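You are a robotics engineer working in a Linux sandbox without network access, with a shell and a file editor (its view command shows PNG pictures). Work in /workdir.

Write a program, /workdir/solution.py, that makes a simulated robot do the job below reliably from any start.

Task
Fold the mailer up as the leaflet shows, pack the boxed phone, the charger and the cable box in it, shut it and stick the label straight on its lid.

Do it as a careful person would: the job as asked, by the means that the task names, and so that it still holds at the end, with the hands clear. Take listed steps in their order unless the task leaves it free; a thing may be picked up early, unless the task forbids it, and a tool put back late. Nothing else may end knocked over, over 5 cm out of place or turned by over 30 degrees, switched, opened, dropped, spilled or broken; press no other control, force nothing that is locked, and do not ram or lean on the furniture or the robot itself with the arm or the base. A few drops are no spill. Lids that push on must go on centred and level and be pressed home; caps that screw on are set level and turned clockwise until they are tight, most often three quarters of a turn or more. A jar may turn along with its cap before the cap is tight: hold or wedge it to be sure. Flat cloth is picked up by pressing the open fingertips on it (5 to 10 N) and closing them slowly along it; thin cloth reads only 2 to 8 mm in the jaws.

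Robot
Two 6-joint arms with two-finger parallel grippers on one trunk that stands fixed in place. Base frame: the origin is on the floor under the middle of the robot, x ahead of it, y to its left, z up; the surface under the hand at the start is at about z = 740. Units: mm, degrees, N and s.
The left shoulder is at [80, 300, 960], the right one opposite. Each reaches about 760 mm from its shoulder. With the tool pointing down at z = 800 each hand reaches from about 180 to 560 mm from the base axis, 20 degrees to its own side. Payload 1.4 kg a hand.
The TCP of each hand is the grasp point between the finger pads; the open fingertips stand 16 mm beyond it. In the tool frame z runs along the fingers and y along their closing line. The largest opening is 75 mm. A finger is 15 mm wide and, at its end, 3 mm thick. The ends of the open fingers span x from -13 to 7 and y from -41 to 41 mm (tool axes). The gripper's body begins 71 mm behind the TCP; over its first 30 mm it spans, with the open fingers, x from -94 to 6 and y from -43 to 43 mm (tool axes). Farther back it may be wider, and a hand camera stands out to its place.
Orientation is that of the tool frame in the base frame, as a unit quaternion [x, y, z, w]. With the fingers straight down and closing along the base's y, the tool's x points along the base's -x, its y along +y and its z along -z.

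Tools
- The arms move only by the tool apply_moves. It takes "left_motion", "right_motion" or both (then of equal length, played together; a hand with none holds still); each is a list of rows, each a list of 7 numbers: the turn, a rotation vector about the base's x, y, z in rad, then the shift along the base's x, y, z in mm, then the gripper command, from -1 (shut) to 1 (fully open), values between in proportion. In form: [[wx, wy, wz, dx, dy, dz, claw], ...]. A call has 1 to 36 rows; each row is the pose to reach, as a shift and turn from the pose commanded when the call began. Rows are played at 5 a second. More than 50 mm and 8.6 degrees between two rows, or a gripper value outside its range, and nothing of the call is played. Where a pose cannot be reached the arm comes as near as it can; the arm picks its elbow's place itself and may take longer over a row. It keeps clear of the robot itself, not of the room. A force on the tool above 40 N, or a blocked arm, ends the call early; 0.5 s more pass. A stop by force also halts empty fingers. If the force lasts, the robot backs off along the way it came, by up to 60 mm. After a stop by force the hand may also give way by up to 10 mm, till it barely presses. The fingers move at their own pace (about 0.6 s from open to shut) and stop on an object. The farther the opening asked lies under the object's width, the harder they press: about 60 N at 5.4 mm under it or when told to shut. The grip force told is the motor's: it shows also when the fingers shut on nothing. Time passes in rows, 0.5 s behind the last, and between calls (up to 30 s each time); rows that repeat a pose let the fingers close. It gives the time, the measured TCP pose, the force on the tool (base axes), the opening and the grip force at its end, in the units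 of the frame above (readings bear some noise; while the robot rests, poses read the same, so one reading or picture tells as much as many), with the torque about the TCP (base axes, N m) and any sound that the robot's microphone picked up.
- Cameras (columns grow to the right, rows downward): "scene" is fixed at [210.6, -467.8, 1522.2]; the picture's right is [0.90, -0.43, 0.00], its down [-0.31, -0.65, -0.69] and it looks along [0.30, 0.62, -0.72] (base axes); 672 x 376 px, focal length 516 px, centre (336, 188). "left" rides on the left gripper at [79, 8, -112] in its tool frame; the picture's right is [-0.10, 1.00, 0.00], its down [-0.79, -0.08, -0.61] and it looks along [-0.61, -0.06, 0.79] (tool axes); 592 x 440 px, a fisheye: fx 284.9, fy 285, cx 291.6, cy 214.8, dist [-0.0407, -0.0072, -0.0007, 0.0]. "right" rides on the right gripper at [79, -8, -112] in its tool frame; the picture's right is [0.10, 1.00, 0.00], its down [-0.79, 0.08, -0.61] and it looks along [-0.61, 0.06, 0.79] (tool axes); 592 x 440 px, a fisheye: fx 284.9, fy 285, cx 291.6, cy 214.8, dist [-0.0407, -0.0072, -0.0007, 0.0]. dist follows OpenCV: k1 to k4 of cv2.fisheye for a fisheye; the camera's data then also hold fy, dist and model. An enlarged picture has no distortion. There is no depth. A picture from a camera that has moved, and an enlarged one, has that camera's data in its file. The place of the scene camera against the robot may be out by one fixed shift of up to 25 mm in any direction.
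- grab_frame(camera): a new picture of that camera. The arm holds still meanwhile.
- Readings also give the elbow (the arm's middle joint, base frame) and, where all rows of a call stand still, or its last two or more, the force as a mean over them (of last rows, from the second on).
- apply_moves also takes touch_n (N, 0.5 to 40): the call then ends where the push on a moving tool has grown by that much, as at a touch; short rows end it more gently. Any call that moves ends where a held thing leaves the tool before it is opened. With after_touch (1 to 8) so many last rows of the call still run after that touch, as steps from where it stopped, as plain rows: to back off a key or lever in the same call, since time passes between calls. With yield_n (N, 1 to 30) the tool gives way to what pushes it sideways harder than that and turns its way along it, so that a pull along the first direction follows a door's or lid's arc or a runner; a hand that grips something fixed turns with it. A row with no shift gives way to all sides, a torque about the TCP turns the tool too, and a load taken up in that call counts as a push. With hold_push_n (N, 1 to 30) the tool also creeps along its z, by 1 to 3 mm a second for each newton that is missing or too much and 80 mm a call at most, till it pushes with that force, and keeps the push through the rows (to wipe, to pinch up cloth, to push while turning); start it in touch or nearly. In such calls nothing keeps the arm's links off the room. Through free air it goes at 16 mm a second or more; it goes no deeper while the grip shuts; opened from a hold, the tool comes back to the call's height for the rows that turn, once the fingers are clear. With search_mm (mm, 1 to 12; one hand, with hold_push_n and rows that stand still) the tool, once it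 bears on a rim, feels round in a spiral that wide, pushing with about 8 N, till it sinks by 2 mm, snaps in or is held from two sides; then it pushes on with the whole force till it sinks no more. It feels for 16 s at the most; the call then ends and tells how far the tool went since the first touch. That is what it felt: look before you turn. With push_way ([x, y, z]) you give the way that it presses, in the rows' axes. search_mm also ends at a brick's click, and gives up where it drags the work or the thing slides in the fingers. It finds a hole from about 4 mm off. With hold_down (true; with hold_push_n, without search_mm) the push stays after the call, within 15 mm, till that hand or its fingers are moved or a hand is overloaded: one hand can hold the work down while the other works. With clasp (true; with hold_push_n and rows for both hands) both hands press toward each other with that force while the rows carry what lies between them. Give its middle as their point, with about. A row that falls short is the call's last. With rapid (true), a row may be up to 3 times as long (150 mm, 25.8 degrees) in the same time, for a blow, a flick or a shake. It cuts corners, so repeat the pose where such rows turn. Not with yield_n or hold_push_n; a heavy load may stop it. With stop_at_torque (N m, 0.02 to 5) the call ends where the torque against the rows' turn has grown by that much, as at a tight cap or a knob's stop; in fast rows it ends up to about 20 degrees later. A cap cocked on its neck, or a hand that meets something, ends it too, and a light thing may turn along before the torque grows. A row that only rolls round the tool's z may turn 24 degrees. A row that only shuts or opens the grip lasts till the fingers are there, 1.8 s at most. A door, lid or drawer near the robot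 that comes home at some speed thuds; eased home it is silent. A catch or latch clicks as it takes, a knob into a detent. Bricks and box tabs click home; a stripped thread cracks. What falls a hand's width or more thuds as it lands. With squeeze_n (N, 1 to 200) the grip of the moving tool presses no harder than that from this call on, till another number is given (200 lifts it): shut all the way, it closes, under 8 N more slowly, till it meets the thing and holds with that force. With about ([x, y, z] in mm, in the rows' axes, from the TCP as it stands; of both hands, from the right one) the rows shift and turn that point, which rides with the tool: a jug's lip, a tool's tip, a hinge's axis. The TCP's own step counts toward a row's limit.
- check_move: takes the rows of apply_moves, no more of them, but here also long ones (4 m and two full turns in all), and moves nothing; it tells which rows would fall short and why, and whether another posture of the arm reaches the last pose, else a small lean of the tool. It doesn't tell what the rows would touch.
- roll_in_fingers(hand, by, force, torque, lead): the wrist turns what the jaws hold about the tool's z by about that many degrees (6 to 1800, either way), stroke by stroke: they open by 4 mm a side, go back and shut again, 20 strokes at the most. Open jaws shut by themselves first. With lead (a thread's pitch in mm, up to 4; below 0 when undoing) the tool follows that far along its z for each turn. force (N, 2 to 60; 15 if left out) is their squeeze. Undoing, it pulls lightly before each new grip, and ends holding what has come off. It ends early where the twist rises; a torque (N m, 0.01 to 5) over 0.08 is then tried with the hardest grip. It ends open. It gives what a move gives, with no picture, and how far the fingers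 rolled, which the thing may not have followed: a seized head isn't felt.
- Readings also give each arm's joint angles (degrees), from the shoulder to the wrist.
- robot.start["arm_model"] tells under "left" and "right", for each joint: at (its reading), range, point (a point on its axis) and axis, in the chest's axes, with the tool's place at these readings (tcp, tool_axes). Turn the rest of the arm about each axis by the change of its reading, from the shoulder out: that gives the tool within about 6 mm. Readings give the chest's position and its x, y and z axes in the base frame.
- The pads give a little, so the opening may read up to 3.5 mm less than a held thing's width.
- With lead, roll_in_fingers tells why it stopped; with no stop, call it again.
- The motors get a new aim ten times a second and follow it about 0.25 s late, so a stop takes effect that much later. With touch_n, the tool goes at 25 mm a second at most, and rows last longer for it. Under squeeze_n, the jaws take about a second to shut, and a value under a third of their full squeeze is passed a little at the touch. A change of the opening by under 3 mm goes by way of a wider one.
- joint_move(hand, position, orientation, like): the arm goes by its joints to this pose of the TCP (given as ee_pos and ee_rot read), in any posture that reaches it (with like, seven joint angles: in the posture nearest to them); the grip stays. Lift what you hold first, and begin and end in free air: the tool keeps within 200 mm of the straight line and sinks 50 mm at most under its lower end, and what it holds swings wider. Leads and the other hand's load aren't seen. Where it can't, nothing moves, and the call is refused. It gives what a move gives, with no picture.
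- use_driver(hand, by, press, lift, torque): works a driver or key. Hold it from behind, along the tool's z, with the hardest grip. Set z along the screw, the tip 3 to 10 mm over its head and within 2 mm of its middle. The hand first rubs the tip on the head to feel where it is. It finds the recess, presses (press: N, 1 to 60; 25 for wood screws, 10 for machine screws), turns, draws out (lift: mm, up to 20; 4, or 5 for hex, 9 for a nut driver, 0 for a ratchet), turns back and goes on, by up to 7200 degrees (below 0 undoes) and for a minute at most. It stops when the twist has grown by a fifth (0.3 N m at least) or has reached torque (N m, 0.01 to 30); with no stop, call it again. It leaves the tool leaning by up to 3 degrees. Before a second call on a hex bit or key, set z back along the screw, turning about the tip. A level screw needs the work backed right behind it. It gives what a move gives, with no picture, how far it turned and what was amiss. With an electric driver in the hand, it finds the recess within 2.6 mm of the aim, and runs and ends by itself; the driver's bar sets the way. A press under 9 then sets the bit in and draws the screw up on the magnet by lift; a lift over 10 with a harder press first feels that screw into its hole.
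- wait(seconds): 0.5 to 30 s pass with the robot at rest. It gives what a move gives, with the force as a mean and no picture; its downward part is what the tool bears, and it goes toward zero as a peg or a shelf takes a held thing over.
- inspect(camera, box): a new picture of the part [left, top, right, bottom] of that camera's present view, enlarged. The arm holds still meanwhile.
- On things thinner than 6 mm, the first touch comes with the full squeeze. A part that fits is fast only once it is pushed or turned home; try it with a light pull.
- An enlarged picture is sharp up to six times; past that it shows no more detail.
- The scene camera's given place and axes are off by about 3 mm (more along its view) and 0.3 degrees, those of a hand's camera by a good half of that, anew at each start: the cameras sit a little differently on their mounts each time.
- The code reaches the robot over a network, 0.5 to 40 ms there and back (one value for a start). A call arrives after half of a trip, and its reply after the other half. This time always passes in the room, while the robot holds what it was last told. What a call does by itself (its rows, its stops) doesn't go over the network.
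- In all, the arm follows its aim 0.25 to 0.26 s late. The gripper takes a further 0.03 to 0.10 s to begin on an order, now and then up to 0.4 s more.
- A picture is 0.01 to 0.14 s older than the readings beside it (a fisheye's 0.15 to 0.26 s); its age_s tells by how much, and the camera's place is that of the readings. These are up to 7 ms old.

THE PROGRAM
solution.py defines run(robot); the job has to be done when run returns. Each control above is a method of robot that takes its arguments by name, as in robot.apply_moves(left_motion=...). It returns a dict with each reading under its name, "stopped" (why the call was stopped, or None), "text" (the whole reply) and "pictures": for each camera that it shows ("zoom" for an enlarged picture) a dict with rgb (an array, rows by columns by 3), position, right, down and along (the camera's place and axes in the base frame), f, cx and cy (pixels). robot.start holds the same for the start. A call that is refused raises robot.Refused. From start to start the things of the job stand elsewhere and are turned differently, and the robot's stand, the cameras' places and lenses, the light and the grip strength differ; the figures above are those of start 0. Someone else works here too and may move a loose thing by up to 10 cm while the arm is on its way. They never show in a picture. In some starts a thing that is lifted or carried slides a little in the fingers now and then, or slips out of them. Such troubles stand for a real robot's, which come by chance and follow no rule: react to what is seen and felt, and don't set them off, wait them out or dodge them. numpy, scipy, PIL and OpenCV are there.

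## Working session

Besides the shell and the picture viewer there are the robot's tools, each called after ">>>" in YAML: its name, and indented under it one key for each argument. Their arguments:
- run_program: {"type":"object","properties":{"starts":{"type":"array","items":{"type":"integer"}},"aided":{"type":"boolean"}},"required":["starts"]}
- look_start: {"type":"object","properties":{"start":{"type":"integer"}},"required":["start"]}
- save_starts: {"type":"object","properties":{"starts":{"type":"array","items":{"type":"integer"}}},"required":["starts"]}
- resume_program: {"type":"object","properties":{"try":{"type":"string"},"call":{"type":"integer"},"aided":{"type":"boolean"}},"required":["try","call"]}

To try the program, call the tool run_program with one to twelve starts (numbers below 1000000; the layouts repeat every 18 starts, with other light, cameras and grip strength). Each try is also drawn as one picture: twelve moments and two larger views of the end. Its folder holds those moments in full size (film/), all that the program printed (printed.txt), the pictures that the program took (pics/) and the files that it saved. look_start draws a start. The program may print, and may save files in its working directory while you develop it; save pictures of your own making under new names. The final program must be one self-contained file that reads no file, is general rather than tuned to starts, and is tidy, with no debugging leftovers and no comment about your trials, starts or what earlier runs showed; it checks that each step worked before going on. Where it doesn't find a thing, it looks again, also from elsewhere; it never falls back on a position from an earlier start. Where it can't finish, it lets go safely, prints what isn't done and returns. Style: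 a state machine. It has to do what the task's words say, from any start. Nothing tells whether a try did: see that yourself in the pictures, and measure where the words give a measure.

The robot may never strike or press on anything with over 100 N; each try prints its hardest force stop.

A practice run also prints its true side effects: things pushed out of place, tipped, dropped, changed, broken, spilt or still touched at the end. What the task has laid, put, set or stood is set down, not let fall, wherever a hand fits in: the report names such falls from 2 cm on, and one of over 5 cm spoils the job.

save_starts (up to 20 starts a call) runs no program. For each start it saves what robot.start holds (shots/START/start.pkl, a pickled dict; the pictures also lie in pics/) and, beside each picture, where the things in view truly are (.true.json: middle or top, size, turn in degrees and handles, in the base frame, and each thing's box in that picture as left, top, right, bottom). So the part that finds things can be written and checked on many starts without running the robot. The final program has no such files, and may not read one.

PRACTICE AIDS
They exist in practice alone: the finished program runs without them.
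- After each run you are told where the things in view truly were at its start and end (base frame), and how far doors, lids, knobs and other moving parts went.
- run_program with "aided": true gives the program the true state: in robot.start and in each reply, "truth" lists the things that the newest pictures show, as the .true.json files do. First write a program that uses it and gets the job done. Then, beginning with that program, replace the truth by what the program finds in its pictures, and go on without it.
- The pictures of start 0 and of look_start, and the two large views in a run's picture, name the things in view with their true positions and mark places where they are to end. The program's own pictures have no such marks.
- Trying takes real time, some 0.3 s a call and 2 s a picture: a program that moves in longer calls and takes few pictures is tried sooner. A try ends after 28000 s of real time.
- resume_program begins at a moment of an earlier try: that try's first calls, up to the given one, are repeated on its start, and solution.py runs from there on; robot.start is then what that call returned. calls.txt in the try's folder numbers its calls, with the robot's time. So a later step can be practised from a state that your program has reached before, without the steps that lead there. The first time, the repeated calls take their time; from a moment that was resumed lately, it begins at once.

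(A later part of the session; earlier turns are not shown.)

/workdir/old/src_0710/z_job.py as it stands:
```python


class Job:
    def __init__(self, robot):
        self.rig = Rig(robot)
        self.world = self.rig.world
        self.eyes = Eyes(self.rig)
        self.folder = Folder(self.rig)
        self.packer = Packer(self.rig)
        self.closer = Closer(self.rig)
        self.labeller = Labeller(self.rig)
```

```bash
cd /workdir && cat src/z_job.py
```

```text
# ---------------------------------------------------------------- the job

def on_bench(middle, spread):
    """How ill places suit work that wants the mailer square, lid away from the robot, about so far ahead."""
    return lambda yaw, x, y: (wrap(yaw + 90) / 7) ** 2 + ((x - middle) / spread) ** 2 + (y / 130) ** 2


def beside_end(end):
    """Points that the hands need free to fold an end of the mailer."""
    return [(SIGN[end] * u, v, 0) for u, v in ((245, -5), (160, 95), (160, -95))]


def nearest_turn(G, like):
    """The pose G of a box or, if that is more like another pose, G turned by half a turn."""
    return G if G[:3, 0] @ like[:3, 0] > 0 else G @ pose((0, 0, 0), yaw_turn(180))


def flap_at_hand(yaw, x, y):
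    """How ill places suit the raising of the back wall by the flap."""
    flap_x, flap_y = x - 255 * np.sin(np.radians(yaw)), y + 255 * np.cos(np.radians(yaw))
    far = np.hypot(flap_x - 80, np.abs(flap_y) - 300)
    return (np.maximum(far - 480, 0) / 25) ** 2 + (np.maximum(310 - flap_x, 0) / 15) ** 2 + (np.maximum(x - 480, 0) / 30) ** 2


class Job:
    """The state machine. The state follows from how the mailer is seen to be; each state works, and then the mailer is
    looked at again. A state that fails lets go, and comes round again if it is still needed."""

    TRIES = 7

    def __init__(self, robot):
        self.rig = Rig(robot)
        self.world = self.rig.world
        self.eyes = Eyes(self.rig)
        self.mover = Mover(self.rig, self.eyes)
        self.folder = Closer(self.rig)
        self.packer = Packer(self.rig)
        self.labeller = Labeller(self.rig)
        self.done = set()
        self.tries = collections.Counter()
        self.unsure = None                                  # ranges of the hinges that have been worked on since the last look

    def state(self):
        angles = self.world.angles
        if "survey" not in self.done:
            return ("survey",)
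        if self.unsure is not None:
            return ("look",)
        open_ends = [end for end in SIGN if end not in self.done]
        if max(angles["outer" + end] for end in SIGN) < 25:
            if angles["back"] < 45:
                return ("raise_back",) if angles["flap"] + 3 * angles["back"] > 14 else ("lift_flap",)
            if angles["front"] < 9:
                return ("lift_front",)
            if angles["back"] < 76:
                return ("crimp_back",)
            if angles["front"] < 76:
                return ("raise_front",)
        if open_ends:
            return "make_side", min(open_ends, key=self.cramped)
        for name in GOODS:
            if name not in self.done:
                return "pack", name
        if angles["back"] + angles["lid"] < 172:
            for end in SIGN:
                if angles["wing" + end] < 82:
                    return "fold_wing", end
            return ("bend_flap",) if angles["flap"] < 52 else ("shut",)
        if "label laid" not in self.done:
            return ("stick_label",)
        return None if "label" in self.done else ("smooth_label",)

    def run(self):
        while (state := self.state()) and self.tries[state] < self.TRIES:
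            self.tries[state] += 1
            self.step(*state)
        self.let_go()
        for hand in HANDS:
            with contextlib.suppress(Trouble, self.rig.robot.Refused):
                self.rig.park(hand)
        print(f"Not done: the job ends at the step {' '.join(state)}." if state else "The job is done.")

    def step(self, name, *arguments):
        try:
            getattr(self, name)(*arguments)
        except (Trouble, self.rig.robot.Refused) as trouble:
            print(f"{' '.join((name, *arguments))}: {trouble}")
            self.let_go()
            self.unsure = self.unsure or self.loose_hinges()

    def loose_hinges(self):
        """Ranges round the angles of the lid and its flap, which anything may have bent once they stand free."""
        angles = self.world.angles
        return {name: (angles[name] - 30, angles[name] + 30) for name in ("lid", "flap") if 45 < angles["back"] + angles["lid"] < 165}

    def let_go(self):
        """Take both hands off whatever they touch, and back along their fingers."""
        rig = self.rig
        for hand in sorted(HANDS, key=lambda hand: hand == self.folder.holding):
            arm, now = rig.arms[hand], Stop(self.world.tool(hand))
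            with contextlib.suppress(Trouble, rig.robot.Refused):
                if arm.load:
                    self.packer.set_down(hand)
                elif hand in rig.busy or rig.posture(hand).from_cloud(card_cloud(self.world.frames()))[0] < 12 or now.T[2, 3] < self.world.table + 50:
                    grip = min(arm.opening + 22, 75) * (arm.opening > 1)
                    rig.play({hand: [(arm.q + SAG, grip, np.zeros(6))]}, 3, squeeze_n=200)
                    rig.goal[hand] = None
                    rig.withdraw(hand, 60)
        rig.busy.clear()
        self.folder.holding = None

    def arranged(self, plan, unfit, room):
        """Slide the mailer to where plan() gives a low cost, unless it is there; returns what else plan gives."""
        world, loose = self.world, [name for name in GOODS if name not in self.done]
        for _ in range(8):
            here, found = world.place, []
            for route in itertools.islice(self.mover.routes(unfit, loose, room), 7):
                world.x[30:33] = route[-1]
                cost, *ways = plan()
                world.x[30:33] = here
                found.append((cost + 3 * len(found), route, ways))
                if min(item[0] for item in found) < 22 + 6 * len(found):
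                    break
            cost, route, ways = min(found, key=lambda item: item[0], default=(np.inf, None, None))
            if cost >= PROHIBITIVE:
                raise Trouble("there is no place with room for this")
            if len(route) == 1:
                return ways
            self.mover.slide(route)
        raise Trouble("the mailer does not get to its place")

    def approach(self, way):
        """Take a hand to the start of its way, and look at the mailer from there."""
        before = self.world.mailer
        self.rig.travel(way.hand, way.build()[:len(way.stops)])
        self.eyes.track([self.rig.view(way.hand)])
        if np.any(np.array(gap(before, self.world.mailer)) > (25, 8)):
            raise Trouble("the mailer has been moved")

    # ------------------------------------------------------------ the states

    def survey(self):
        eyes = self.eyes
        views = eyes.look_round(50.0 * (self.tries["survey",] > 1))
        eyes.find_blank(views)
        missing = [name for name in GOODS if not eyes.find_good(views, name) and name not in self.rig.boxes]
        if not eyes.find_label(views) and "label" not in self.rig.boxes:
            missing.append("label")
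        eyes.find_room(views)
        if missing:
            raise Trouble("not found: " + ", ".join(missing))
        self.done.add("survey")

    def look(self):
        again = self.tries["look",] - 1
        self.eyes.review(vec(3, 10) * (1 + again), HANDS[again % 2:][:1] if again else HANDS, **self.unsure)
        self.unsure, self.tries["look",] = None, 0

    def lift(self, name, plan, last):
        """Prise a panel up a little, so that a finger gets under its edge."""
        for tilt in (15, last)[int(self.world.angles[name] > 3):]:
            way = plan(tilt)
            if way.cost >= PROHIBITIVE:
                raise Trouble(f"the {name} is out of reach")
            self.approach(way)
            self.unsure = {name: (0, 39)}
            self.folder.prise(way, name, 2 if tilt < 20 else 5)
            self.world.expect(name, crease_rest(1.05 * tilt) + 2, 4)
            self.world.loosen(2, 7)

    def back_plan(self):
        plan = self.folder.push_plan("back", "flap", ((-52, 280), (52, 280)), 118, 24, {"lid": 12, "flap": 6}, preload=4.5)
        return self.folder.two_handed(*plan)

    def lift_flap(self):
        def prising(tilt):
            return self.folder.prise_way("flap", [(-50, 50)], 51.7, 5, tilt)

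        def plan():
            cost, flap = prising(48).cost, self.world.angles["flap"]
            if cost < PROHIBITIVE:
                self.world.x[World.HINGE["flap"]] = 24
                cost += self.back_plan()[0]
                self.world.x[World.HINGE["flap"]] = flap
            return (cost,)
        self.arranged(plan, flap_at_hand, [(0, 290, 0)])
        self.lift("flap", prising, 48)

    def push_held(self, name, work, hold, seconds, **ranges):
        self.approach(hold)
        self.folder.hold(hold)
        self.approach(work)
        self.unsure = ranges
        self.folder.push(work, name, seconds)
        self.folder.release()

    def raise_back(self):
        work, hold = self.arranged(self.back_plan, flap_at_hand, [(0, 290, 0)])
        self.push_held("back", work, hold, 5, back=(0, 90), lid=(-6, 30), flap=(0, 48))

    def lift_front(self):
        def prising(tilt):
            return self.folder.prise_way("front", [(-80, -22), (22, 80)], 58.8, 5, tilt)
        self.arranged(lambda: (prising(38).cost,), on_bench(385, 16), [(0, -120, 0)])
        self.lift("front", prising, 38)

    def crimp_back(self):
        folder = self.folder
        work, hold = self.arranged(lambda: folder.two_handed(*folder.crimp_plan(146), held=(0, 5)), on_bench(380, 22), [(0, 150, 0)])
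        self.approach(hold)
        folder.hold(hold)
        self.approach(work)
        self.unsure = dict(back=(60, 96), lid=(-33, 21), flap=(-42, 39))
        folder.crimp(work, 8)

    def raise_front(self):
        def plan():
            pairs = []
            for hand, s in SIDE.items():
                pairs.append(self.folder.two_handed(*self.folder.push_plan("front", "front", ((50 * s, -116.3), (35 * s, -116.3)), 147, 15), [hand]))
                if pairs[-1][0] < 12:
                    break
            return min(pairs, key=lambda pair: pair[0])
        work, hold = self.arranged(plan, on_bench(390, 20), [(0, -140, 0)])
        self.push_held("front", work, hold, 8, front=(0, 99))
        for end in SIGN:
            self.world.expect("front ear" + end, -7, 4)

    def cramped(self, end):
        """What an end of the mailer lacks of room; an end that has been begun comes first."""
        lack = self.mover.hindrance(self.world.place[None], GOODS, beside_end(end))[1][0]
        return lack - self.world.angles["back ear" + end]

    def make_side(self, end):
        """While one hand holds the front wall, the other folds the ears of an end in and rolls the side over them."""
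        folder, hand, world = self.folder, END_HAND[end], self.world

        def plan():
            roll = folder.best_way(*folder.roll_plan(end), [hand])
            hold = folder.best_way(*folder.pinch_plan(end), [OTHER[hand]], lambda way: folder.crowding(roll, way), 30)
            cost = roll.cost + hold.cost + folder.crowding(roll, hold)
            for name in ("back ear" + end, "front ear" + end):
                if cost < PROHIBITIVE and world.angles[name] < 80:
                    cost += folder.ear_way(name, hold).cost / 2
            return cost, roll, hold
        roll, hold = self.arranged(plan, on_bench(380, 35), beside_end(end))
        self.approach(hold)
        folder.pinch(hold)
        for name, least, seconds in 2 * [("back ear" + end, 82, 6), ("front ear" + end, 82, 6)] + [("back", 84, 1)]:
            if world.angles[name] < least and world.angles["outer" + end] < 25:
                way = folder.ear_way(name, hold, end)
                if way.cost >= PROHIBITIVE:
                    raise Trouble(f"the {name} is out of reach")
                self.approach(way)
                self.unsure = {name: (0 if name != "back" else 72, 105)}
                folder.push(way, name, seconds)
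                self.eyes.review((1, 3), [hand], **self.unsure)
        self.approach(roll)
        self.unsure = {"outer" + end: (0, 93), "top" + end: (0, 96), "inner" + end: (0, 102)}
        if folder.roll(roll, end):
            self.done.add(end)
            self.unsure = {}
        folder.release()

    def locate(self, name, views=()):
        """Find one of the goods, or the label, near where it was; if these views do not show it, look from elsewhere."""
        eyes, was = self.eyes, self.rig.boxes[name][0][:3, 3]
        if name in GOODS and not views:
            views = [eyes.lookout(was, steep=self.world.footing(was, {}) > self.world.table)]
        for radius, target, hands in ((130, None, None), (130, was, HANDS), (400, self.world.mailer[:3, 3], HANDS), (400, was, HANDS[:1]), (620, was, HANDS[1:])):
            if hands:
                views = [eyes.lookout(target, hands, steep=target is not was), self.rig.view("scene")]
            if eyes.find_label(views, near=was[:2], radius=radius) if name == "label" else eyes.find_good(views, name, was[:2], radius):
                return
        raise Trouble(f"the {name} is not to be seen")

    def reach_for(self, name, plan):
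        """Take a hand to the start of the way that plan() gives for a thing, till the thing is seen where it was planned for."""
        for _ in range(4):
            planned, way = self.rig.boxes[name][0], plan()
            if way.cost >= PROHIBITIVE:
                raise Trouble(f"the {name} is out of reach")
            self.rig.travel(way.hand, way.stops)
            self.locate(name, [self.rig.view(way.hand)])
            if name in GOODS:
                self.rig.boxes[name] = nearest_turn(self.rig.boxes[name][0], planned), HALF_SIZE[name]
            if max(gap(planned, self.rig.boxes[name][0])) < 14:
                return way
        raise Trouble(f"the {name} does not stay in its place")

    def pack(self, name):
        """Look where a good lies. Unless that is well in the mailer, draw it within reach or put it in, and come round again."""
        rig, packer = self.rig, self.packer
        self.locate(name)
        if packer.lies_well(name, [other for other in GOODS if other in self.done]):
            self.done.add(name)
        elif packer.packing_way(name, False).cost > 30:
            packer.fetch(self.reach_for(name, lambda: packer.fetching_way(name)), name)
        else:
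            self.arranged(lambda: (packer.packing_way(name).cost,), on_bench(375, 45), [(0, 0, 0)])
            way = self.reach_for(name, lambda: packer.packing_way(name))
            packer.take(way, name)
            rig.travel(way.hand, [shifted(stop, 0, 0) for stop in way.build()[3:5]])
            self.eyes.track([rig.view(way.hand), rig.close_up(self.world.mailer[:3, 3], 190)])
            packer.put(way)

    def fold_wing(self, end):
        folder, hand, angles = self.folder, END_HAND[end], self.world.angles
        bend = 106 if angles["flap"] < 52 and max(angles["wing" + other] for other in SIGN if other != end) > 82 else None

        def plan():
            work = folder.best_way(*folder.wing_plan(end), [hand], None, 100)
            hold = folder.best_way(*folder.clamp_plan(bend), [OTHER[hand]], lambda way: folder.crowding(work, way.part(0, 3)), 40)
            return work.cost + hold.cost + folder.crowding(work, hold.part(0, 3)), work, hold
        work, hold = self.arranged(plan, on_bench(365, 25), [(0, 110, 0)])
        self.approach(hold.part(0, 3))
        self.unsure = {"lid": (-33, 45), "flap": (0, 75), "wing" + end: (0, 105)}
        folder.pinch(hold)
        self.approach(work)
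        folder.push(work, "wing" + end, 6)
        if bend:
            folder.bend(hold, 2)
        folder.release()

    def bend_flap(self):
        def plan():
            way = self.folder.best_way(*self.folder.clamp_plan(106), HANDS, None, 40)
            return way.cost, way
        way, = self.arranged(plan, on_bench(365, 25), [(0, 110, 0)])
        self.approach(way)
        self.unsure = dict(lid=(-33, 66), flap=(0, 75))
        self.folder.pinch(way)
        self.folder.bend(way, 2)

    def shut(self):
        folder = self.folder
        work, hold = self.arranged(lambda: folder.two_handed(*folder.tuck_plan(), HANDS, (4, None), folder.backstop_way), on_bench(370, 25), [(0, 90, 0)])
        self.approach(work)
        self.unsure = dict(lid=(-24, 93), flap=(24, 99))
        folder.draw_lid(work)
        folder.back_up(hold)
        folder.tuck(work)
        folder.release()

    def stick_label(self):
        rig, labeller = self.rig, self.labeller
        self.locate("label")
        self.arranged(lambda: (labeller.taking_way().cost,), on_bench(385, 60), [(0, 0, 0)])
        take = self.reach_for("label", labeller.taking_way)
        labeller.take(take)
        lay, other = take.then, OTHER[take.hand]
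        rig.travel(lay.hand, lay.stops)
        rig.busy.add(lay.hand)
        for _ in range(3):
            L = self.world.tool(lay.hand) @ inverse(labeller.grip)
            view = self.eyes.lookout(L[:3, 3], [other], steep=True)
            self.eyes.track([view])
            if (seen := self.eyes.held_label(view, L)) is not None:
                break
        else:
            raise Trouble("the label is not in the fingers")
        press = labeller.pressing_way(nearest_turn(labeller.place(1), L), [(0, 25)], [other], lambda way: labeller.crowding(way, lay.part(0, 4)))
        rig.travel(other, press.stops[:1])
        labeller.lay(lay, press, seen)
        self.done.add("label laid")

    def smooth_label(self):
        planned = self.labeller.place(1)
        view = self.eyes.lookout(planned[:3, 3], steep=True)
        self.eyes.track([view])
        seen = self.eyes.spot([view], "label", planned[2, 3], planned[:2, 3], 80)
        if seen is None:
            raise Trouble("the label is not on the lid")
        self.labeller.smooth(nearest_turn(seen, planned))
        self.done.add("label")
```

```bash
cd /workdir && cat src/h_pack.py src/j_label.py
```

```text
# ---------------------------------------------------------------- packing

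# Where each of the goods is to lie in the mailer, long side along u: the phone on the floor, the others on the phone.
BERTHS = {"phone": (0, 4), "charger": (-46, 4), "cable box": (28, 4)}


def outline_of(G, half):
    """Points round the middle of a box."""
    return apply(G, vec(*itertools.product((-1, -0.5, 0, 0.5, 1), (-1, -0.5, 0, 0.5, 1), (0,))) * half)


class Packer(Hands):
    """The handgrips that put the goods into the mailer."""

    def berth(self, name):
        """The middle of a good's place."""
        M, place = self.world.mailer, vec(*BERTHS[name], HALF_CARD + HALF_SIZE[name][2])
        if name != "phone":
            place += np.clip(apply(inverse(M), self.rig.boxes["phone"][0][:3, 3]) - (0, 4, -10), (-7, -16, 20), (7, 16, 20))
        return apply(M, place)

    def lies_well(self, name, packed):
        """Whether a good lies in the mailer, clear of the wings and the flap, and leaves room for those to come."""
        G, half = self.rig.boxes[name]
        P = apply(inverse(self.world.mailer), outline_of(G, half))
        room = (np.abs(P[:, :2] - (0, 2)) < (84, 52)).all()
        apart = all(box_distance(apply(inverse(self.rig.boxes[other][0]), outline_of(G, half - 2)), 0, HALF_SIZE[other] - 2).min() > 0 for other in packed)
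        return room and apart and (len(packed) == 2 or np.linalg.norm((G[:3, 3] - self.berth(name))[:2]) < 18)

    def packing_way(self, name, placing=True):
        """A way to pick a good up by its sides and, unless placing is off, to set it in its berth."""
        size = 2 * HALF_SIZE[name]

        def build(flip, lean, about):
            G = self.rig.boxes[name][0]
            P = pose(self.berth(name), self.world.mailer[:3, :3] @ yaw_turn(90 if about > 0 else -90))
            R = axes(-leaning(vec(0, 1, 0), lean, UP, 0), (flip, 0, 0))
            L = on_toe(vec(0, -6 * np.tan(np.radians(lean)), 4 - size[2] / 2), R)
            wide, loose = min(size[0] + 30, 75), size[0] + 9
            take, put = Stop(G @ L, wide, touch=(name,)), Stop(P @ L, size[0], touch=("base", *GOODS))
            stops = [shifted(take, 60 * UP), take, shifted(take, 85 * UP, size[0]), shifted(put, 70 * UP), put, shifted(put, 0, loose), shifted(put, 70 * UP, loose)]
            return (lean / 20) ** 2, stops if placing else stops[:3]
        return self.best_way(build, [(-50, 50), (-1, 1)], count=40)

    def fetching_way(self, name):
        """A way to draw a good to where it is easier to pick up, by shut fingers pressed on its top."""
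        rig = self.rig
        card = card_cloud(self.world.frames())[::5, :2]

        def build(flip, direction, length, aside, tilt, roll):
            G, half = rig.boxes[name]
            shoulder = min((arm.foot for arm in rig.arms.values()), key=lambda foot: np.linalg.norm(foot - G[:3, 3]))
            inward = heading(shoulder - G[:3, 3])
            way, R = polar(inward + direction), yaw_turn(inward + aside) @ turn((0, tilt, 0)) @ axes(-UP, flip * polar(roll))
            down = Stop(on_toe(G[:3, 3] + half[2] * UP, R), 0, -7 * UP, touch=(name,))
            stops = [Stop(shifted(down, f * length * way).T, 0, 3 * way - 7 * UP, touch=(name,)) for f in (0.5, 1)]
            P = G[:3, 3] + np.outer(np.linspace(0.25, 1, 6), length * way)
            gaps = [np.linalg.norm(P[:, None, :2] - card, axis=-1).min(1)] + [on_map(layer, P[None])[0] for _, layer in rig.clutter]
            gaps = np.min(gaps + [box_distance(apply(inverse(B), P), 0, h) for other, (B, h) in rig.boxes.items() if other != name], 0) - half[1]
            far = np.linalg.norm((P[-1] - shoulder)[:2])
            cost = 12 * ramp(gaps.min(), 10, -30) + 8 * ramp(gaps[-1], 55, 0) + 12 * ramp(far, 460, 600) + 12 * ramp(far, 340, 250) + length / 100
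            cost += 10 * ramp(P[-1, 1] - G[1, 3], 0, 40) + (tilt / 50) ** 2 + (direction / 40) ** 2
            return cost, [shifted(down, 45 * UP), down, *stops, shifted(stops[-1], 45 * UP)]
        return self.best_way(build, [(-70, 70), (60, 240), (-40, 40), (0, 68), (-90, 90)], count=80)

    def fetch(self, way, name):
        rig, hand = self.rig, way.hand
        above, down, *stops, clear = way.build()
        rig.go(hand, [shifted(down, 14 * UP)], 80)
        self.land(hand, down, settle=True)
        rig.go(hand, [sunk(stop, stop.press) for stop in stops], 55, 2)
        rig.go(hand, [shifted(stops[-1], 0), clear], 50)
        G, half = rig.boxes[name]
        rig.boxes[name] = pose(G[:3, 3] + stops[-1].T[:3, 3] - down.T[:3, 3], G[:3, :3]), half

    def take(self, way, name):
        rig, hand, arm = self.rig, way.hand, self.rig.arms[way.hand]
        above, take, lifted = way.build()[:3]
        G, half = rig.boxes[name]
        rig.go(hand, [shifted(take, (2 * half[2] + 4) * UP)], 110)
        rig.settle(hand, 2, 2)
        rig.go(hand, [take], 45)
        rig.follow({hand: [shifted(take, 0, 0)]}, 5, squeeze_n=200)
        if not 2 * half[0] - 6 < arm.opening < min(2 * half[1] + 2, 2 * half[0] + 10):
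            raise Trouble(f"the fingers have missed the {name}")
        arm.load = inverse(take.T) @ G, half, name
        del rig.boxes[name]
        rig.go(hand, [shifted(lifted, 0, 0)], 110)

    def unload(self, hand):
        """What a hand has carried now lies where the hand is."""
        arm = self.rig.arms[hand]
        (held, half, name), arm.load = arm.load, None
        G = self.world.tool(hand) @ held
        self.rig.boxes[name] = standing(place_of(G), self.world.footing(G[:3, 3], self.rig.boxes) + half[2]), half

    def put(self, way):
        rig, hand, arm = self.rig, way.hand, self.rig.arms[way.hand]
        put, loose, clear = way.build()[4:]
        rig.go(hand, [shifted(put, 45 * UP, 0)], 80)
        rig.settle(hand, 1.5, 2)
        rig.go(hand, [shifted(put, 8 * UP, 0)], 60)
        rig.go(hand, [shifted(put, -2 * UP, 0)], 15)
        self.unload(hand)
        rig.follow({hand: [shifted(loose, -2 * UP, arm.opening + 10)]}, 3)
        rig.go(hand, [shifted(clear, 0, arm.grip)], 110)

    def set_down(self, hand):
        """Lower what a hand holds straight down, till it bears on something, and let it go; it may have slipped out before."""
        rig, arm = self.rig, self.rig.arms[hand]
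        now, (held, half, _) = Stop(self.world.tool(hand)), arm.load
        if arm.opening > half[0]:
            with contextlib.suppress(Trouble):
                rig.go(hand, [shifted(now, (self.world.table - apply(now.T @ held, CORNERS * half)[:, 2].min()) * UP)], 25, touch_n=10)
        self.unload(hand)
        now = Stop(self.world.tool(hand), min(arm.opening + 12, 75))
        rig.go(hand, [now, shifted(now, 80 * UP)], 80)

# ---------------------------------------------------------------- the label

LABEL = HALF_SIZE["label"]
LABEL_PLACE = 20.0                                  # its middle on the lid, along u


class Labeller(Hands):
    """The handgrips that take the label from its feeder and stick it on."""

    DEPTH = 13.0                                            # of the grip on the label's end

    def __init__(self, rig):
        super().__init__(rig)
        self.grip = None                                    # the tool's pose in the label's frame, as planned

    def on_label(self, L, flip, slant, bend, shift=(0, 0, 0), grip=0, touch=()):
        """The stop that pinches the near end of a label at L, bent up by an angle, with the fingers slanted across it."""
        B = L[:3, :3] @ turn((-bend, 0, 0))
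        tip = vec(-8 * np.sin(np.radians(slant)), self.DEPTH - LABEL[1], 0) + shift
        return Stop(tip_at(apply(L, tip), B @ axes(polar(90 - slant), flip * UP)), grip, touch=touch)

    def place(self, end=1):
        """Where the label is to lie, its near end toward the front (end 1) or the back."""
        lid = apply(inverse(self.world.mailer), apply(self.world.frames()["lid"], (0, 172, -HALF_CARD)))
        return self.world.mailer @ pose(vec(LABEL_PLACE, 1, lid[2]), yaw_turn(90 - 90 * end))

    def laying_way(self, hand, flip, slant):
        def build(end, bend):
            P, sine = self.place(end), np.sin(np.radians(bend))
            first = vec(0, 71 * (1 - np.cos(np.radians(bend + 5))), 71 * sine + 6)
            steps = [first + 25 * UP, first, first * (0, 0.35, 0.55), vec(0, 0.5, 4 + 6 * sine)]
            stops = [self.on_label(P, flip, slant, bend, shift, touch=("lid", "flap")) for shift in steps]
            return ((bend - 15) / 14) ** 2, stops + [shifted(stops[-1], 50, 20)]
        return self.best_way(build, [(8, 55)], [hand], count=8)

    def scooping(self, L, flip, slant, bend):
        """The stops in which the nearer finger of a steep hand lifts the label's free end by its edge, till that stands
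        between the fingers, and these shut."""
        along, across = turn((-bend, 0, 0)).T[1:]
        crease = vec(0, 21 - self.DEPTH, 0)
        lifting = [(crease + turn((-angle, 0, 0)) @ (0, -radius, 0) + 7 * along, grip)
                   for angle, radius, grip in ((-8, 27, 75), (8, 17.5, 75), (25, 17.5, 75), (40, 18, 66), (52, 18, 57), (62, 18, 48))]
        shutting = [(crease - (21 - self.DEPTH) * along, grip) for grip in range(40, -1, -8)]
        stops = [self.on_label(L, flip, slant, bend, near + across * grip / 2, grip, ("label", "feeder")) for near, grip in lifting + shutting]
        return [shifted(stops[0], 45 * UP)] + stops

    def taking_way(self, hands=HANDS):
        """A way to peel the label off its feeder, with a grip that also serves to lay it on the lid."""
        laying = {}

        def build(flip, slant, bend):
            L, slant = self.rig.boxes["label"][0], 15 * round(slant / 15)
            steps = [(bend, (0, 0, 0)), (max(bend, 35), (0, 8, 20)), (max(bend, 45), (0, 24, 55)), (max(bend, 40), (0, 20, 85))]
            shut, *peeled = [self.on_label(L, flip, slant, *step, touch=("label", "feeder")) for step in steps]
            stops = self.scooping(L, flip, slant, bend) if bend > 50 else [shifted(shut, 45, 32), shifted(shut, 0, 32), shut]
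            peeled[-1].key = flip, slant
            return (slant / (30 if bend > 50 else 60)) ** 2 + ((bend - 20) / 25) ** 2, stops + peeled

        def beside(way):
            key = way.hand, *way.stops[-1].key
            if way.cost < PROHIBITIVE and key not in laying:
                laying[key] = self.laying_way(*key)
            return laying[key].cost if key in laying else PROHIBITIVE
        ways = [self.best_way(build, bounds, hands, beside, 30) for bounds in ([(-80, 80), (0, 50)], [(-45, 45), (60, 82)])]
        way = min(ways, key=lambda way: way.cost + beside(way))
        way.cost += beside(way)
        way.then = laying.get((way.hand, *way.stops[-1].key))
        self.grip = self.on_label(np.eye(4), *way.stops[-1].key, 0).T
        return way

    def take(self, way):
        rig, hand = self.rig, way.hand
        ready, beside_it, *stops = way.build()
        rig.go(hand, [beside_it], 50)
        rig.settle(hand, 1, 3)
        rig.go(hand, stops[:-3], 15, 4, squeeze_n=200)
        rig.go(hand, stops[-3:], 25)

    def pressing_way(self, P, places, hands, beside=None):
        """A way to press shut fingers on the label at P, at places in its own frame."""
        def build(flip, a, b, roll):
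            R = axes(-leaning(P[:3, 0], a, P[:3, 1], b), flip * P[:3, :3] @ polar(roll))
            stops = []
            for place in places:
                down = Stop(on_toe(apply(P, (*place, 0)), R), 0, -6 * UP, touch=("lid", "flap", "wingL", "wingR"))
                stops += [shifted(down, 12 * UP), down, shifted(down, 12 * UP)]
            return (a * a + b * b) / 1600, [shifted(stops[0], 50)] + stops
        return self.best_way(build, [(-45, 45), (-20, 20), (-90, 90)], hands, beside, 40)

    def lay(self, way, press, seen):
        """Lower the label, which has been seen at a pose, onto the lid, far end first. The other hand holds that end
        down while the fingers leave."""
        rig, hand = self.rig, way.hand
        slip = inverse(self.grip) @ inverse(seen) @ self.world.tool(hand)
        above, *lowering, clear = [Stop(stop.T @ slip, stop.grip) for stop in way.build()]
        rig.go(hand, [above], 60)
        rig.settle(hand, 1.5, 2)
        rig.go(hand, lowering, 20)
        high, over, down, lifted = press.build()
        rig.go(press.hand, [over], 80)
        self.land(press.hand, down)
        rig.follow({hand: [shifted(lowering[-1], 0, 8)]}, 4)
        rig.go(hand, [shifted(lowering[-1], 25, 10)], 10)
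        rig.go(hand, [clear], 40)
        rig.busy.discard(hand)
        rig.go(press.hand, [lifted, high], 60)

    def smooth(self, P):
        """Press the label at P on all over, from the end that is stuck already."""
        way = self.pressing_way(P, [(x, y) for y in (31, 10, -10, -31) for x in (-15, 15)], HANDS)
        if way.cost >= PROHIBITIVE:
            raise Trouble("the label cannot be pressed on")
        self.rig.travel(way.hand, way.stops)
        self.rig.go(way.hand, [sunk(stop, stop.press) if stop.press.any() else stop for stop in way.stops[1:]] + [shifted(way.stops[-1], 50)], 50)
```

```bash
cd /workdir && cat src/e_rig.py
```

```text
# ---------------------------------------------------------------- moving and looking

class Trouble(Exception):
    """A step did not go as planned."""


class OutOfReach(Trouble):
    """An arm does not get to a pose."""


class Stop:
    """A pose on a hand's way, with the opening of its fingers and the force and torque (N mm) at their tip.
    shape gives the hinge angles that will have changed by then, touch the panels and things that it may touch."""

    def __init__(self, T, grip=0.0, press=(0, 0, 0), shape=None, touch=(), torque=(0, 0, 0)):
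        self.T, self.grip, self.shape, self.touch = T, grip, shape or {}, touch
        self.press, self.torque = vec(*press), vec(*torque)

    @property
    def load(self):
        """What the press and the torque do, in N m, over a radian of turn and a degree's worth of shift."""
        return np.concatenate([self.torque, np.degrees(self.press)]) / 1000


def shifted(stop, by, grip=None):
    """The stop without its press, moved by a vector, or by so many millimetres back along the fingers."""
    shift = by if np.ndim(by) else -by * stop.T[:3, 2]
    return Stop(pose(stop.T[:3, 3] + shift, stop.T[:3, :3]), stop.grip if grip is None else grip, shape=stop.shape, touch=stop.touch)


def tip_at(p, R, tip=TIP):
    """Tool pose with orientation R that puts the tool point tip at p."""
    return pose(p - R @ tip, R)


class Rig:
    """Moves the hands to true poses, making up for the joints' offsets and friction, and takes the pictures."""

    MOST_LEAD = 112.0                                       # of a command over the fingertip; with more, the arm counts as blocked

    def __init__(self, robot):
        self.robot = robot
        self.arms = {hand: Arm(robot.start, hand) for hand in HANDS}
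        self.world = World(self.arms)
        self.goal = {hand: None for hand in HANDS}
        self.heard = ""
        self.busy = set()                                   # hands that hold or press something
        self.boxes = {"crossbar": CROSSBAR}                 # what stands about: its pose and half size
        self.clutter = []                                   # things of unknown shape: their top, a map of the distance from them
        self.known = collections.defaultdict(list)          # what searches for ways have found before
        self.rng = np.random.default_rng(0)

    def here(self, hand):
        return self.goal[hand] or Stop(self.world.tool(hand), self.arms[hand].grip)

    def posture(self, hand, stops=None):
        stops = stops or [Stop(self.world.tool(hand), self.arms[hand].opening)]
        return Posture(self.arms[hand], self.arms[hand].solve(np.array([s.T for s in stops])), [s.grip for s in stops])

    def commanded(self, hand, stops):
        """The postures that the robot is told to take for these stops. It keeps these clear of itself, not the true ones."""
        return Posture(self.arms[hand], np.array([self.aim(hand, stop)[1] for stop in stops]), [stop.grip for stop in stops])

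    def aim(self, hand, stop):
        """True joint angles at a stop, and their command: less the offsets, plus what the weight and the press take."""
        arm = self.arms[hand]
        q = arm.solve(stop.T)
        lead = 0
        if stop.load.any():
            J = arm.jacobian(q, apply(stop.T, TIP))
            lead = np.degrees(stop.load @ J / STIFFNESS)
            lead *= self.MOST_LEAD / max(np.linalg.norm(J[3:] @ lead), self.MOST_LEAD)
        return q, q - self.world.offset(hand) + SAG + lead

    def rate(self, hand, stops, clouds):
        """Cost of a way for a hand, by its margins to the joints' limits and to all but the other arm; its posture.
        clouds keeps the mailer's shapes from one call to the next."""
        posture = self.posture(hand, stops)
        cost = shortfall(self.arms[hand].margin(posture.q - self.world.offset(hand)), 3, 15)
        cost += PROHIBITIVE * (np.abs(np.diff(posture.q, axis=0)) > 100).any()
        if cost >= PROHIBITIVE:
            return cost + 3 * PROHIBITIVE, posture
        cost += shortfall(posture.from_table(self.world.table), 4, 10)
        for name, box in self.boxes.items():
            clear = [name not in stop.touch for stop in stops]
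            if any(clear):
                cost += shortfall(posture.from_box(*box)[clear], 6, 25)
        cost += sum(shortfall(posture.from_clutter(*layer), 5, 25) for layer in self.clutter)
        if cost >= PROHIBITIVE:
            return cost + PROHIBITIVE, posture
        gaps = []
        for k, stop in enumerate(stops):
            key = tuple(sorted(stop.shape.items())), tuple(stop.touch)
            if key not in clouds:
                clouds[key] = card_cloud(self.world.frames(**stop.shape), stop.touch)
            gaps.append(posture.from_cloud(clouds[key], slice(k, k + 1)))
        return cost + shortfall(gaps, -3, 10), posture

    def make_room(self, hand, stops):
        """Take the other hand aside if it is in the way of these stops, unless it is at work."""
        other = OTHER[hand]
        if other not in self.busy and self.posture(hand, stops).from_arm(self.posture(other)).min() < 25:
            self.park(other)

    def withdraw(self, hand, length):
        """Take a hand back along its fingers, as far of this length as it gets."""
        for share in (1, 0.6, 0.3):
            with contextlib.suppress(OutOfReach):
                return self.go(hand, [shifted(self.here(hand), share * length)], 90)

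    def park(self, hand):
        self.fly(hand, Stop(pose((320, 290 * SIDE[hand], 930), DOWN), self.arms[hand].grip))

    def travel(self, hand, stops):
        """Take a hand to the first of its stops, with room for all of them."""
        self.make_room(hand, stops)
        self.fly(hand, stops[0])

    def fly(self, hand, stop, speed=260.0):
        """Take a hand through free air to a stop, round whatever is in the way."""
        arm, other = self.arms[hand], self.posture(OTHER[hand])
        told = Posture(self.arms[OTHER[hand]], self.arms[OTHER[hand]].command, other.opening[0])
        cloud, offset = card_cloud(self.world.frames()), self.world.offset(hand)
        start, goal, opening = arm.solve(self.here(hand).T), arm.solve(stop.T), max(stop.grip, arm.grip)
        if np.abs(goal - start).max() < 0.2 and stop.grip == arm.grip:
            return

        def room(q):
            posture = Posture(arm, q, opening)
            gaps = [posture.from_box(*box) for box in self.boxes.values()] + [posture.from_clutter(*layer) for layer in self.clutter]
            gaps += [posture.from_arm(other), Posture(arm, q - offset, opening).from_arm(told) - 20]
            return np.array([*gaps, posture.from_table(self.world.table, True), posture.from_cloud(cloud)]), posture
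        at_ends, ends = room(np.array([start, goal]))

        def between(a, b, step):
            P = Posture(arm, np.array([a, (a + b) / 2, b]), opening).points
            length = np.linalg.norm(np.diff(P, axis=0), axis=-1).sum(0).max()
            return np.linspace(a, b, int(max(length / step, np.abs(b - a).max() / 7)) + 2)[1:]

        def free(a, b):
            q = between(a, b, 14)
            for part in (q[1::4], np.delete(q, np.s_[1::4], 0)):
                if len(part):
                    gaps, posture = room(part)
                    away = np.linalg.norm(posture.T[:, None, :3, 3] - ends.T[:, :3, 3], axis=-1)
                    if (gaps < np.minimum((at_ends[:, None] - 2 + 0.15 * away).min(-1), 22)).any():
                        return False
            return True
        low, high = np.maximum(arm.low, (-90, -60, 30, -90, 20, -120)) + offset + 4, np.minimum(arm.high, 160) + offset - 4
        path = find_path(start, goal, free, low, high, self.rng)
        if path is None:
            raise Trouble(f"there is no free way for the {hand} hand")
        q = np.concatenate([between(a, b, speed / 5) for a, b in zip([start] + path, path)])
        poses = arm.forward(q)
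        kept = min(np.sum(np.maximum.accumulate(np.linalg.norm(poses[:, :3, 3] - ends.T[0, :3, 3], axis=1)) < 70), len(q) - 1)
        self.follow({hand: [Stop(T, arm.grip if k < kept else stop.grip) for k, T in enumerate(poses)]}, 1 + 2 * (len(q) - kept < 3))
        if arm.checks < 4:
            arm.checks += 1
            arm.command = arm.command + (arm.q + SAG + FRICTION * arm.way - arm.command) / arm.checks

    def densify(self, hand, stops, speed):
        """The stops joined by straight lines of the fingertip, in steps of one row."""
        rows, last = [], self.here(hand)
        for stop in stops:
            A, B = last.T @ pose(TIP), stop.T @ pose(TIP)
            distance, angle = gap(A, B)
            needs = distance * 5 / speed, angle / 7, abs(stop.grip - last.grip) / 20, np.linalg.norm(stop.press - last.press) / 2.6
            count = max(1, int(np.ceil(max(needs) - 0.05)))
            for f in np.arange(1, count + 1) / count:
                rows.append(Stop(blend(A, B, f) @ pose(-TIP), last.grip + (stop.grip - last.grip) * f,
                                 last.press + (stop.press - last.press) * f, torque=last.torque + (stop.torque - last.torque) * f))
            last = stop
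        return rows

    def commands(self, hand, rows):
        """Joint commands for the rows: ahead of the wanted angles by the friction, and by what the press takes."""
        arm, offset = self.arms[hand], self.world.offset(hand)
        way, q, out = arm.way.copy(), self.world.true_joints(hand, arm.q, arm.way), []
        if self.goal[hand] is not None and self.goal[hand].load.any():
            q = arm.solve(self.goal[hand].T)
        turned_at = q.copy()
        for row in rows:
            q, command = self.aim(hand, row)
            if arm.margin(q - offset) < -2:
                raise OutOfReach(f"the {hand} arm cannot reach {row.T[:3, 3].round()}")
            moving = np.abs(q - turned_at) > 0.12
            way = np.where(moving, np.sign(q - turned_at), way)
            turned_at = np.where(moving, q, turned_at)
            out.append((np.clip(command + (FRICTION + LASH) * way, arm.low + 0.3, arm.high - 0.3), row.grip, way))
        return out

    def move(self, speed=150.0, hold=1, **stops):
        """Take each hand named through its stops, at speed mm a second."""
        self.follow({hand: self.densify(hand, way, speed) for hand, way in stops.items()}, hold)

    def go(self, hand, stops, speed=100.0, hold=1, **options):
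        self.follow({hand: self.densify(hand, stops, speed)}, hold, **options)

    def follow(self, rows, hold=1, **options):
        plans = {hand: self.commands(hand, rows[hand]) for hand in rows}
        for hand in rows:
            self.goal[hand] = rows[hand][-1]
        self.play(plans, hold, **options)

    def give(self, hand):
        """How far the joints give, in degrees, under a newton at the fingertip; how far the tip goes for a degree."""
        arm = self.arms[hand]
        J = arm.jacobian(arm.q, apply(arm.reading, TIP))[3:]
        return np.degrees(np.degrees(J.T) / 1000 / STIFFNESS[:, None]), J

    def felt(self, hand):
        """The force with which the fingertip presses, from how far the joints trail their command."""
        arm, doubt = self.arms[hand], vec(0.15, 0.35, 0.35, 0.25, 0.2, 0.2)
        trail = arm.command - arm.q - SAG - FRICTION * arm.way
        return np.linalg.lstsq(self.give(hand)[0] / doubt[:, None], trail / doubt, rcond=None)[0]

    def force_for(self, hand, shift):
        """The force that moves the fingertip so far."""
        give, J = self.give(hand)
        return np.linalg.solve(J @ give + 0.3 * np.eye(3), shift)

    def settle(self, hand, tolerance=1.2, tries=4):
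        """Creep, joint by joint, until the fingertip is where the last move aimed it. Returns how far off it stays."""
        arm, goal = self.arms[hand], self.goal[hand].T
        for attempt in range(tries + 1):
            now = self.world.tool(hand)
            error = np.concatenate([turn_of(goal[:3, :3] @ now[:3, :3].T), apply(goal, TIP) - apply(now, TIP)])
            if np.linalg.norm(error[3:]) < tolerance or attempt == tries:
                return np.linalg.norm(error[3:])
            weights = vec(0.5, 0.5, 0.5, 1, 1, 1)
            J = arm.jacobian(arm.q, apply(now, TIP)) * weights[:, None]
            best = None
            for flips in itertools.product((1, -1), repeat=6):
                way = np.where(arm.way == 0, 1, arm.way) * flips
                step, miss = nnls(np.vstack([J * way, 0.3 * np.eye(6)]), np.concatenate([error * weights, np.zeros(6)]))
                cost = miss + 0.5 * FRICTION @ (np.array(flips) < 0)
                if best is None or cost < best[0]:
                    best = cost, step * way
            step = np.where(np.abs(best[1]) > 0.02, best[1], 0)
            way = np.where(step == 0, arm.way, np.sign(step))
            command = np.where(way == arm.way, arm.command, arm.q + SAG + FRICTION * way) + step
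            self.play({hand: [(command, arm.grip, way)]}, 1)

    def play(self, plans, hold=1, **options):
        """Send joint commands (angles, opening, way of each joint) as rows of poses, split where a row is too long."""
        length = max(map(len, plans.values())) + hold
        plans = {hand: plan + plan[-1:] * (length - len(plan)) for hand, plan in plans.items()}
        last = {hand: self.arms[hand].command for hand in plans}
        rows = []
        for k in range(length):
            count = 1
            for hand, plan in plans.items():
                distance, angle = gap(self.arms[hand].forward(last[hand]), self.arms[hand].forward(plan[k][0]))
                count = max(count, int(max(distance / 47, angle / 8.1)) + 1)
            for f in np.arange(1, count + 1) / count:
                rows.append({hand: (last[hand] + (plan[k][0] - last[hand]) * f, *plan[k][1:]) for hand, plan in plans.items()})
            last = {hand: plan[k][0] for hand, plan in plans.items()}
        for first in range(0, len(rows), 36):
            self.send(rows[first:first + 36], options)

    def send(self, rows, options):
        motions = {}
        for hand in rows[0]:
            arm = self.arms[hand]
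            start = arm.forward(arm.command)
            motions[hand + "_motion"] = []
            for row in rows:
                T = arm.forward(row[hand][0])
                step = [*np.radians(turn_of(T[:3, :3] @ start[:3, :3].T)), *(T[:3, 3] - start[:3, 3])]
                motions[hand + "_motion"].append([float(x) for x in (*step, np.clip(row[hand][1] / 37.5 - 1, -1, 1))])
        reply = self.robot.apply_moves(**motions, **options)
        self.take(reply)
        missed, goals = [float(mm) for mm in re.findall(r"short by ([\d.]+) mm", reply["text"])], dict(self.goal)
        short = max(missed, default=0) > 15
        for hand, (command, grip, way) in rows[-1].items():
            arm = self.arms[hand]
            arm.command, arm.grip, arm.way, arm.checks = command, grip, way, 0 if missed else arm.checks
            if short:
                arm.command, self.goal[hand] = arm.q + SAG + FRICTION * way, None
        if reply["stopped"]:                        # which makes both arms forget their commands
            self.take(self.robot.wait(seconds=0.5))
            kept = {hand: [(arm.command, arm.grip, arm.way)] for hand, arm in self.arms.items() if hand in self.busy}
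            for hand, arm in self.arms.items():
                arm.command, arm.checks, self.goal[hand] = arm.q.copy(), 0, None
            if "left the tool" in reply["stopped"] and not any(self.arms[hand].load for hand in rows[0]):
                left = rows[min(int(re.search(r"row (\d+)", reply["stopped"])[1]), len(rows)) - 1:]
                self.goal = {hand: goals[hand] if hand in kept or hand in rows[0] else None for hand in HANDS}
                return self.play(kept | {hand: [row[hand] for row in left] for hand in rows[0]}, 0, **options)
            raise Trouble(f"the move was {reply['stopped']}")
        if short:
            raise OutOfReach("the move fell short")

    def take(self, reply):
        for hand, arm in self.arms.items():
            before = arm.q
            arm.read(reply)
            if np.abs(arm.q - before).max() > 0.25:
                self.world.drift(hand, np.linalg.norm(arm.q - before))
        self.heard += " ".join(line for line in reply["text"].splitlines() if "sound" in line or "heard" in line)

    def view(self, camera, pic=None):
        """A picture of a camera, with the places of both grippers and arms as that camera's own data have them."""
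        pic = pic or self.robot.grab_frame(camera=camera)["pictures"][camera]
        world = self.world
        if camera == "scene":
            D = inverse(twist(world.x[World.SCENE], pic["position"]))
        else:
            D = self.arms[camera].reading @ inverse(world.tool(camera))
        hands = [(D @ world.tool(hand), self.arms[hand].opening) for hand in HANDS]
        balls = [(apply(D, centre), radius) for hand in HANDS if hand != camera
                 for centre, radius in zip(self.posture(hand).balls[0], BALL_SIZE)]
        if camera == "scene":
            return View(camera, pic, hands, balls)
        arm = self.arms[camera]
        view = View(camera, pic, hands, balls, arm.q.copy(), arm.way.copy())
        if arm.opening < 0.4 and camera not in self.busy and len(world.tip_marks[camera]) < 9:
            world.tip_marks[camera] += [mark for mark in [view.tip_mark(arm.reading)] if mark is not None]
        return view

    def close_up(self, centre, radius):
        """An enlarged picture of the scene camera round a point."""
        pic = self.robot.start["pictures"]["scene"]
        height, width = pic["rgb"].shape[:2]
        half = min(pic["f"] * radius / np.linalg.norm(centre - pic["position"]), height / 2) * vec(width / height, 1)
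        middle = np.clip(project(centre, pic)[0], half, vec(width, height) - half)
        reply = self.robot.inspect(camera="scene", box=[int(x) for x in (*(middle - half), *(middle + half))])
        return self.view("scene", reply["pictures"]["zoom"])
```

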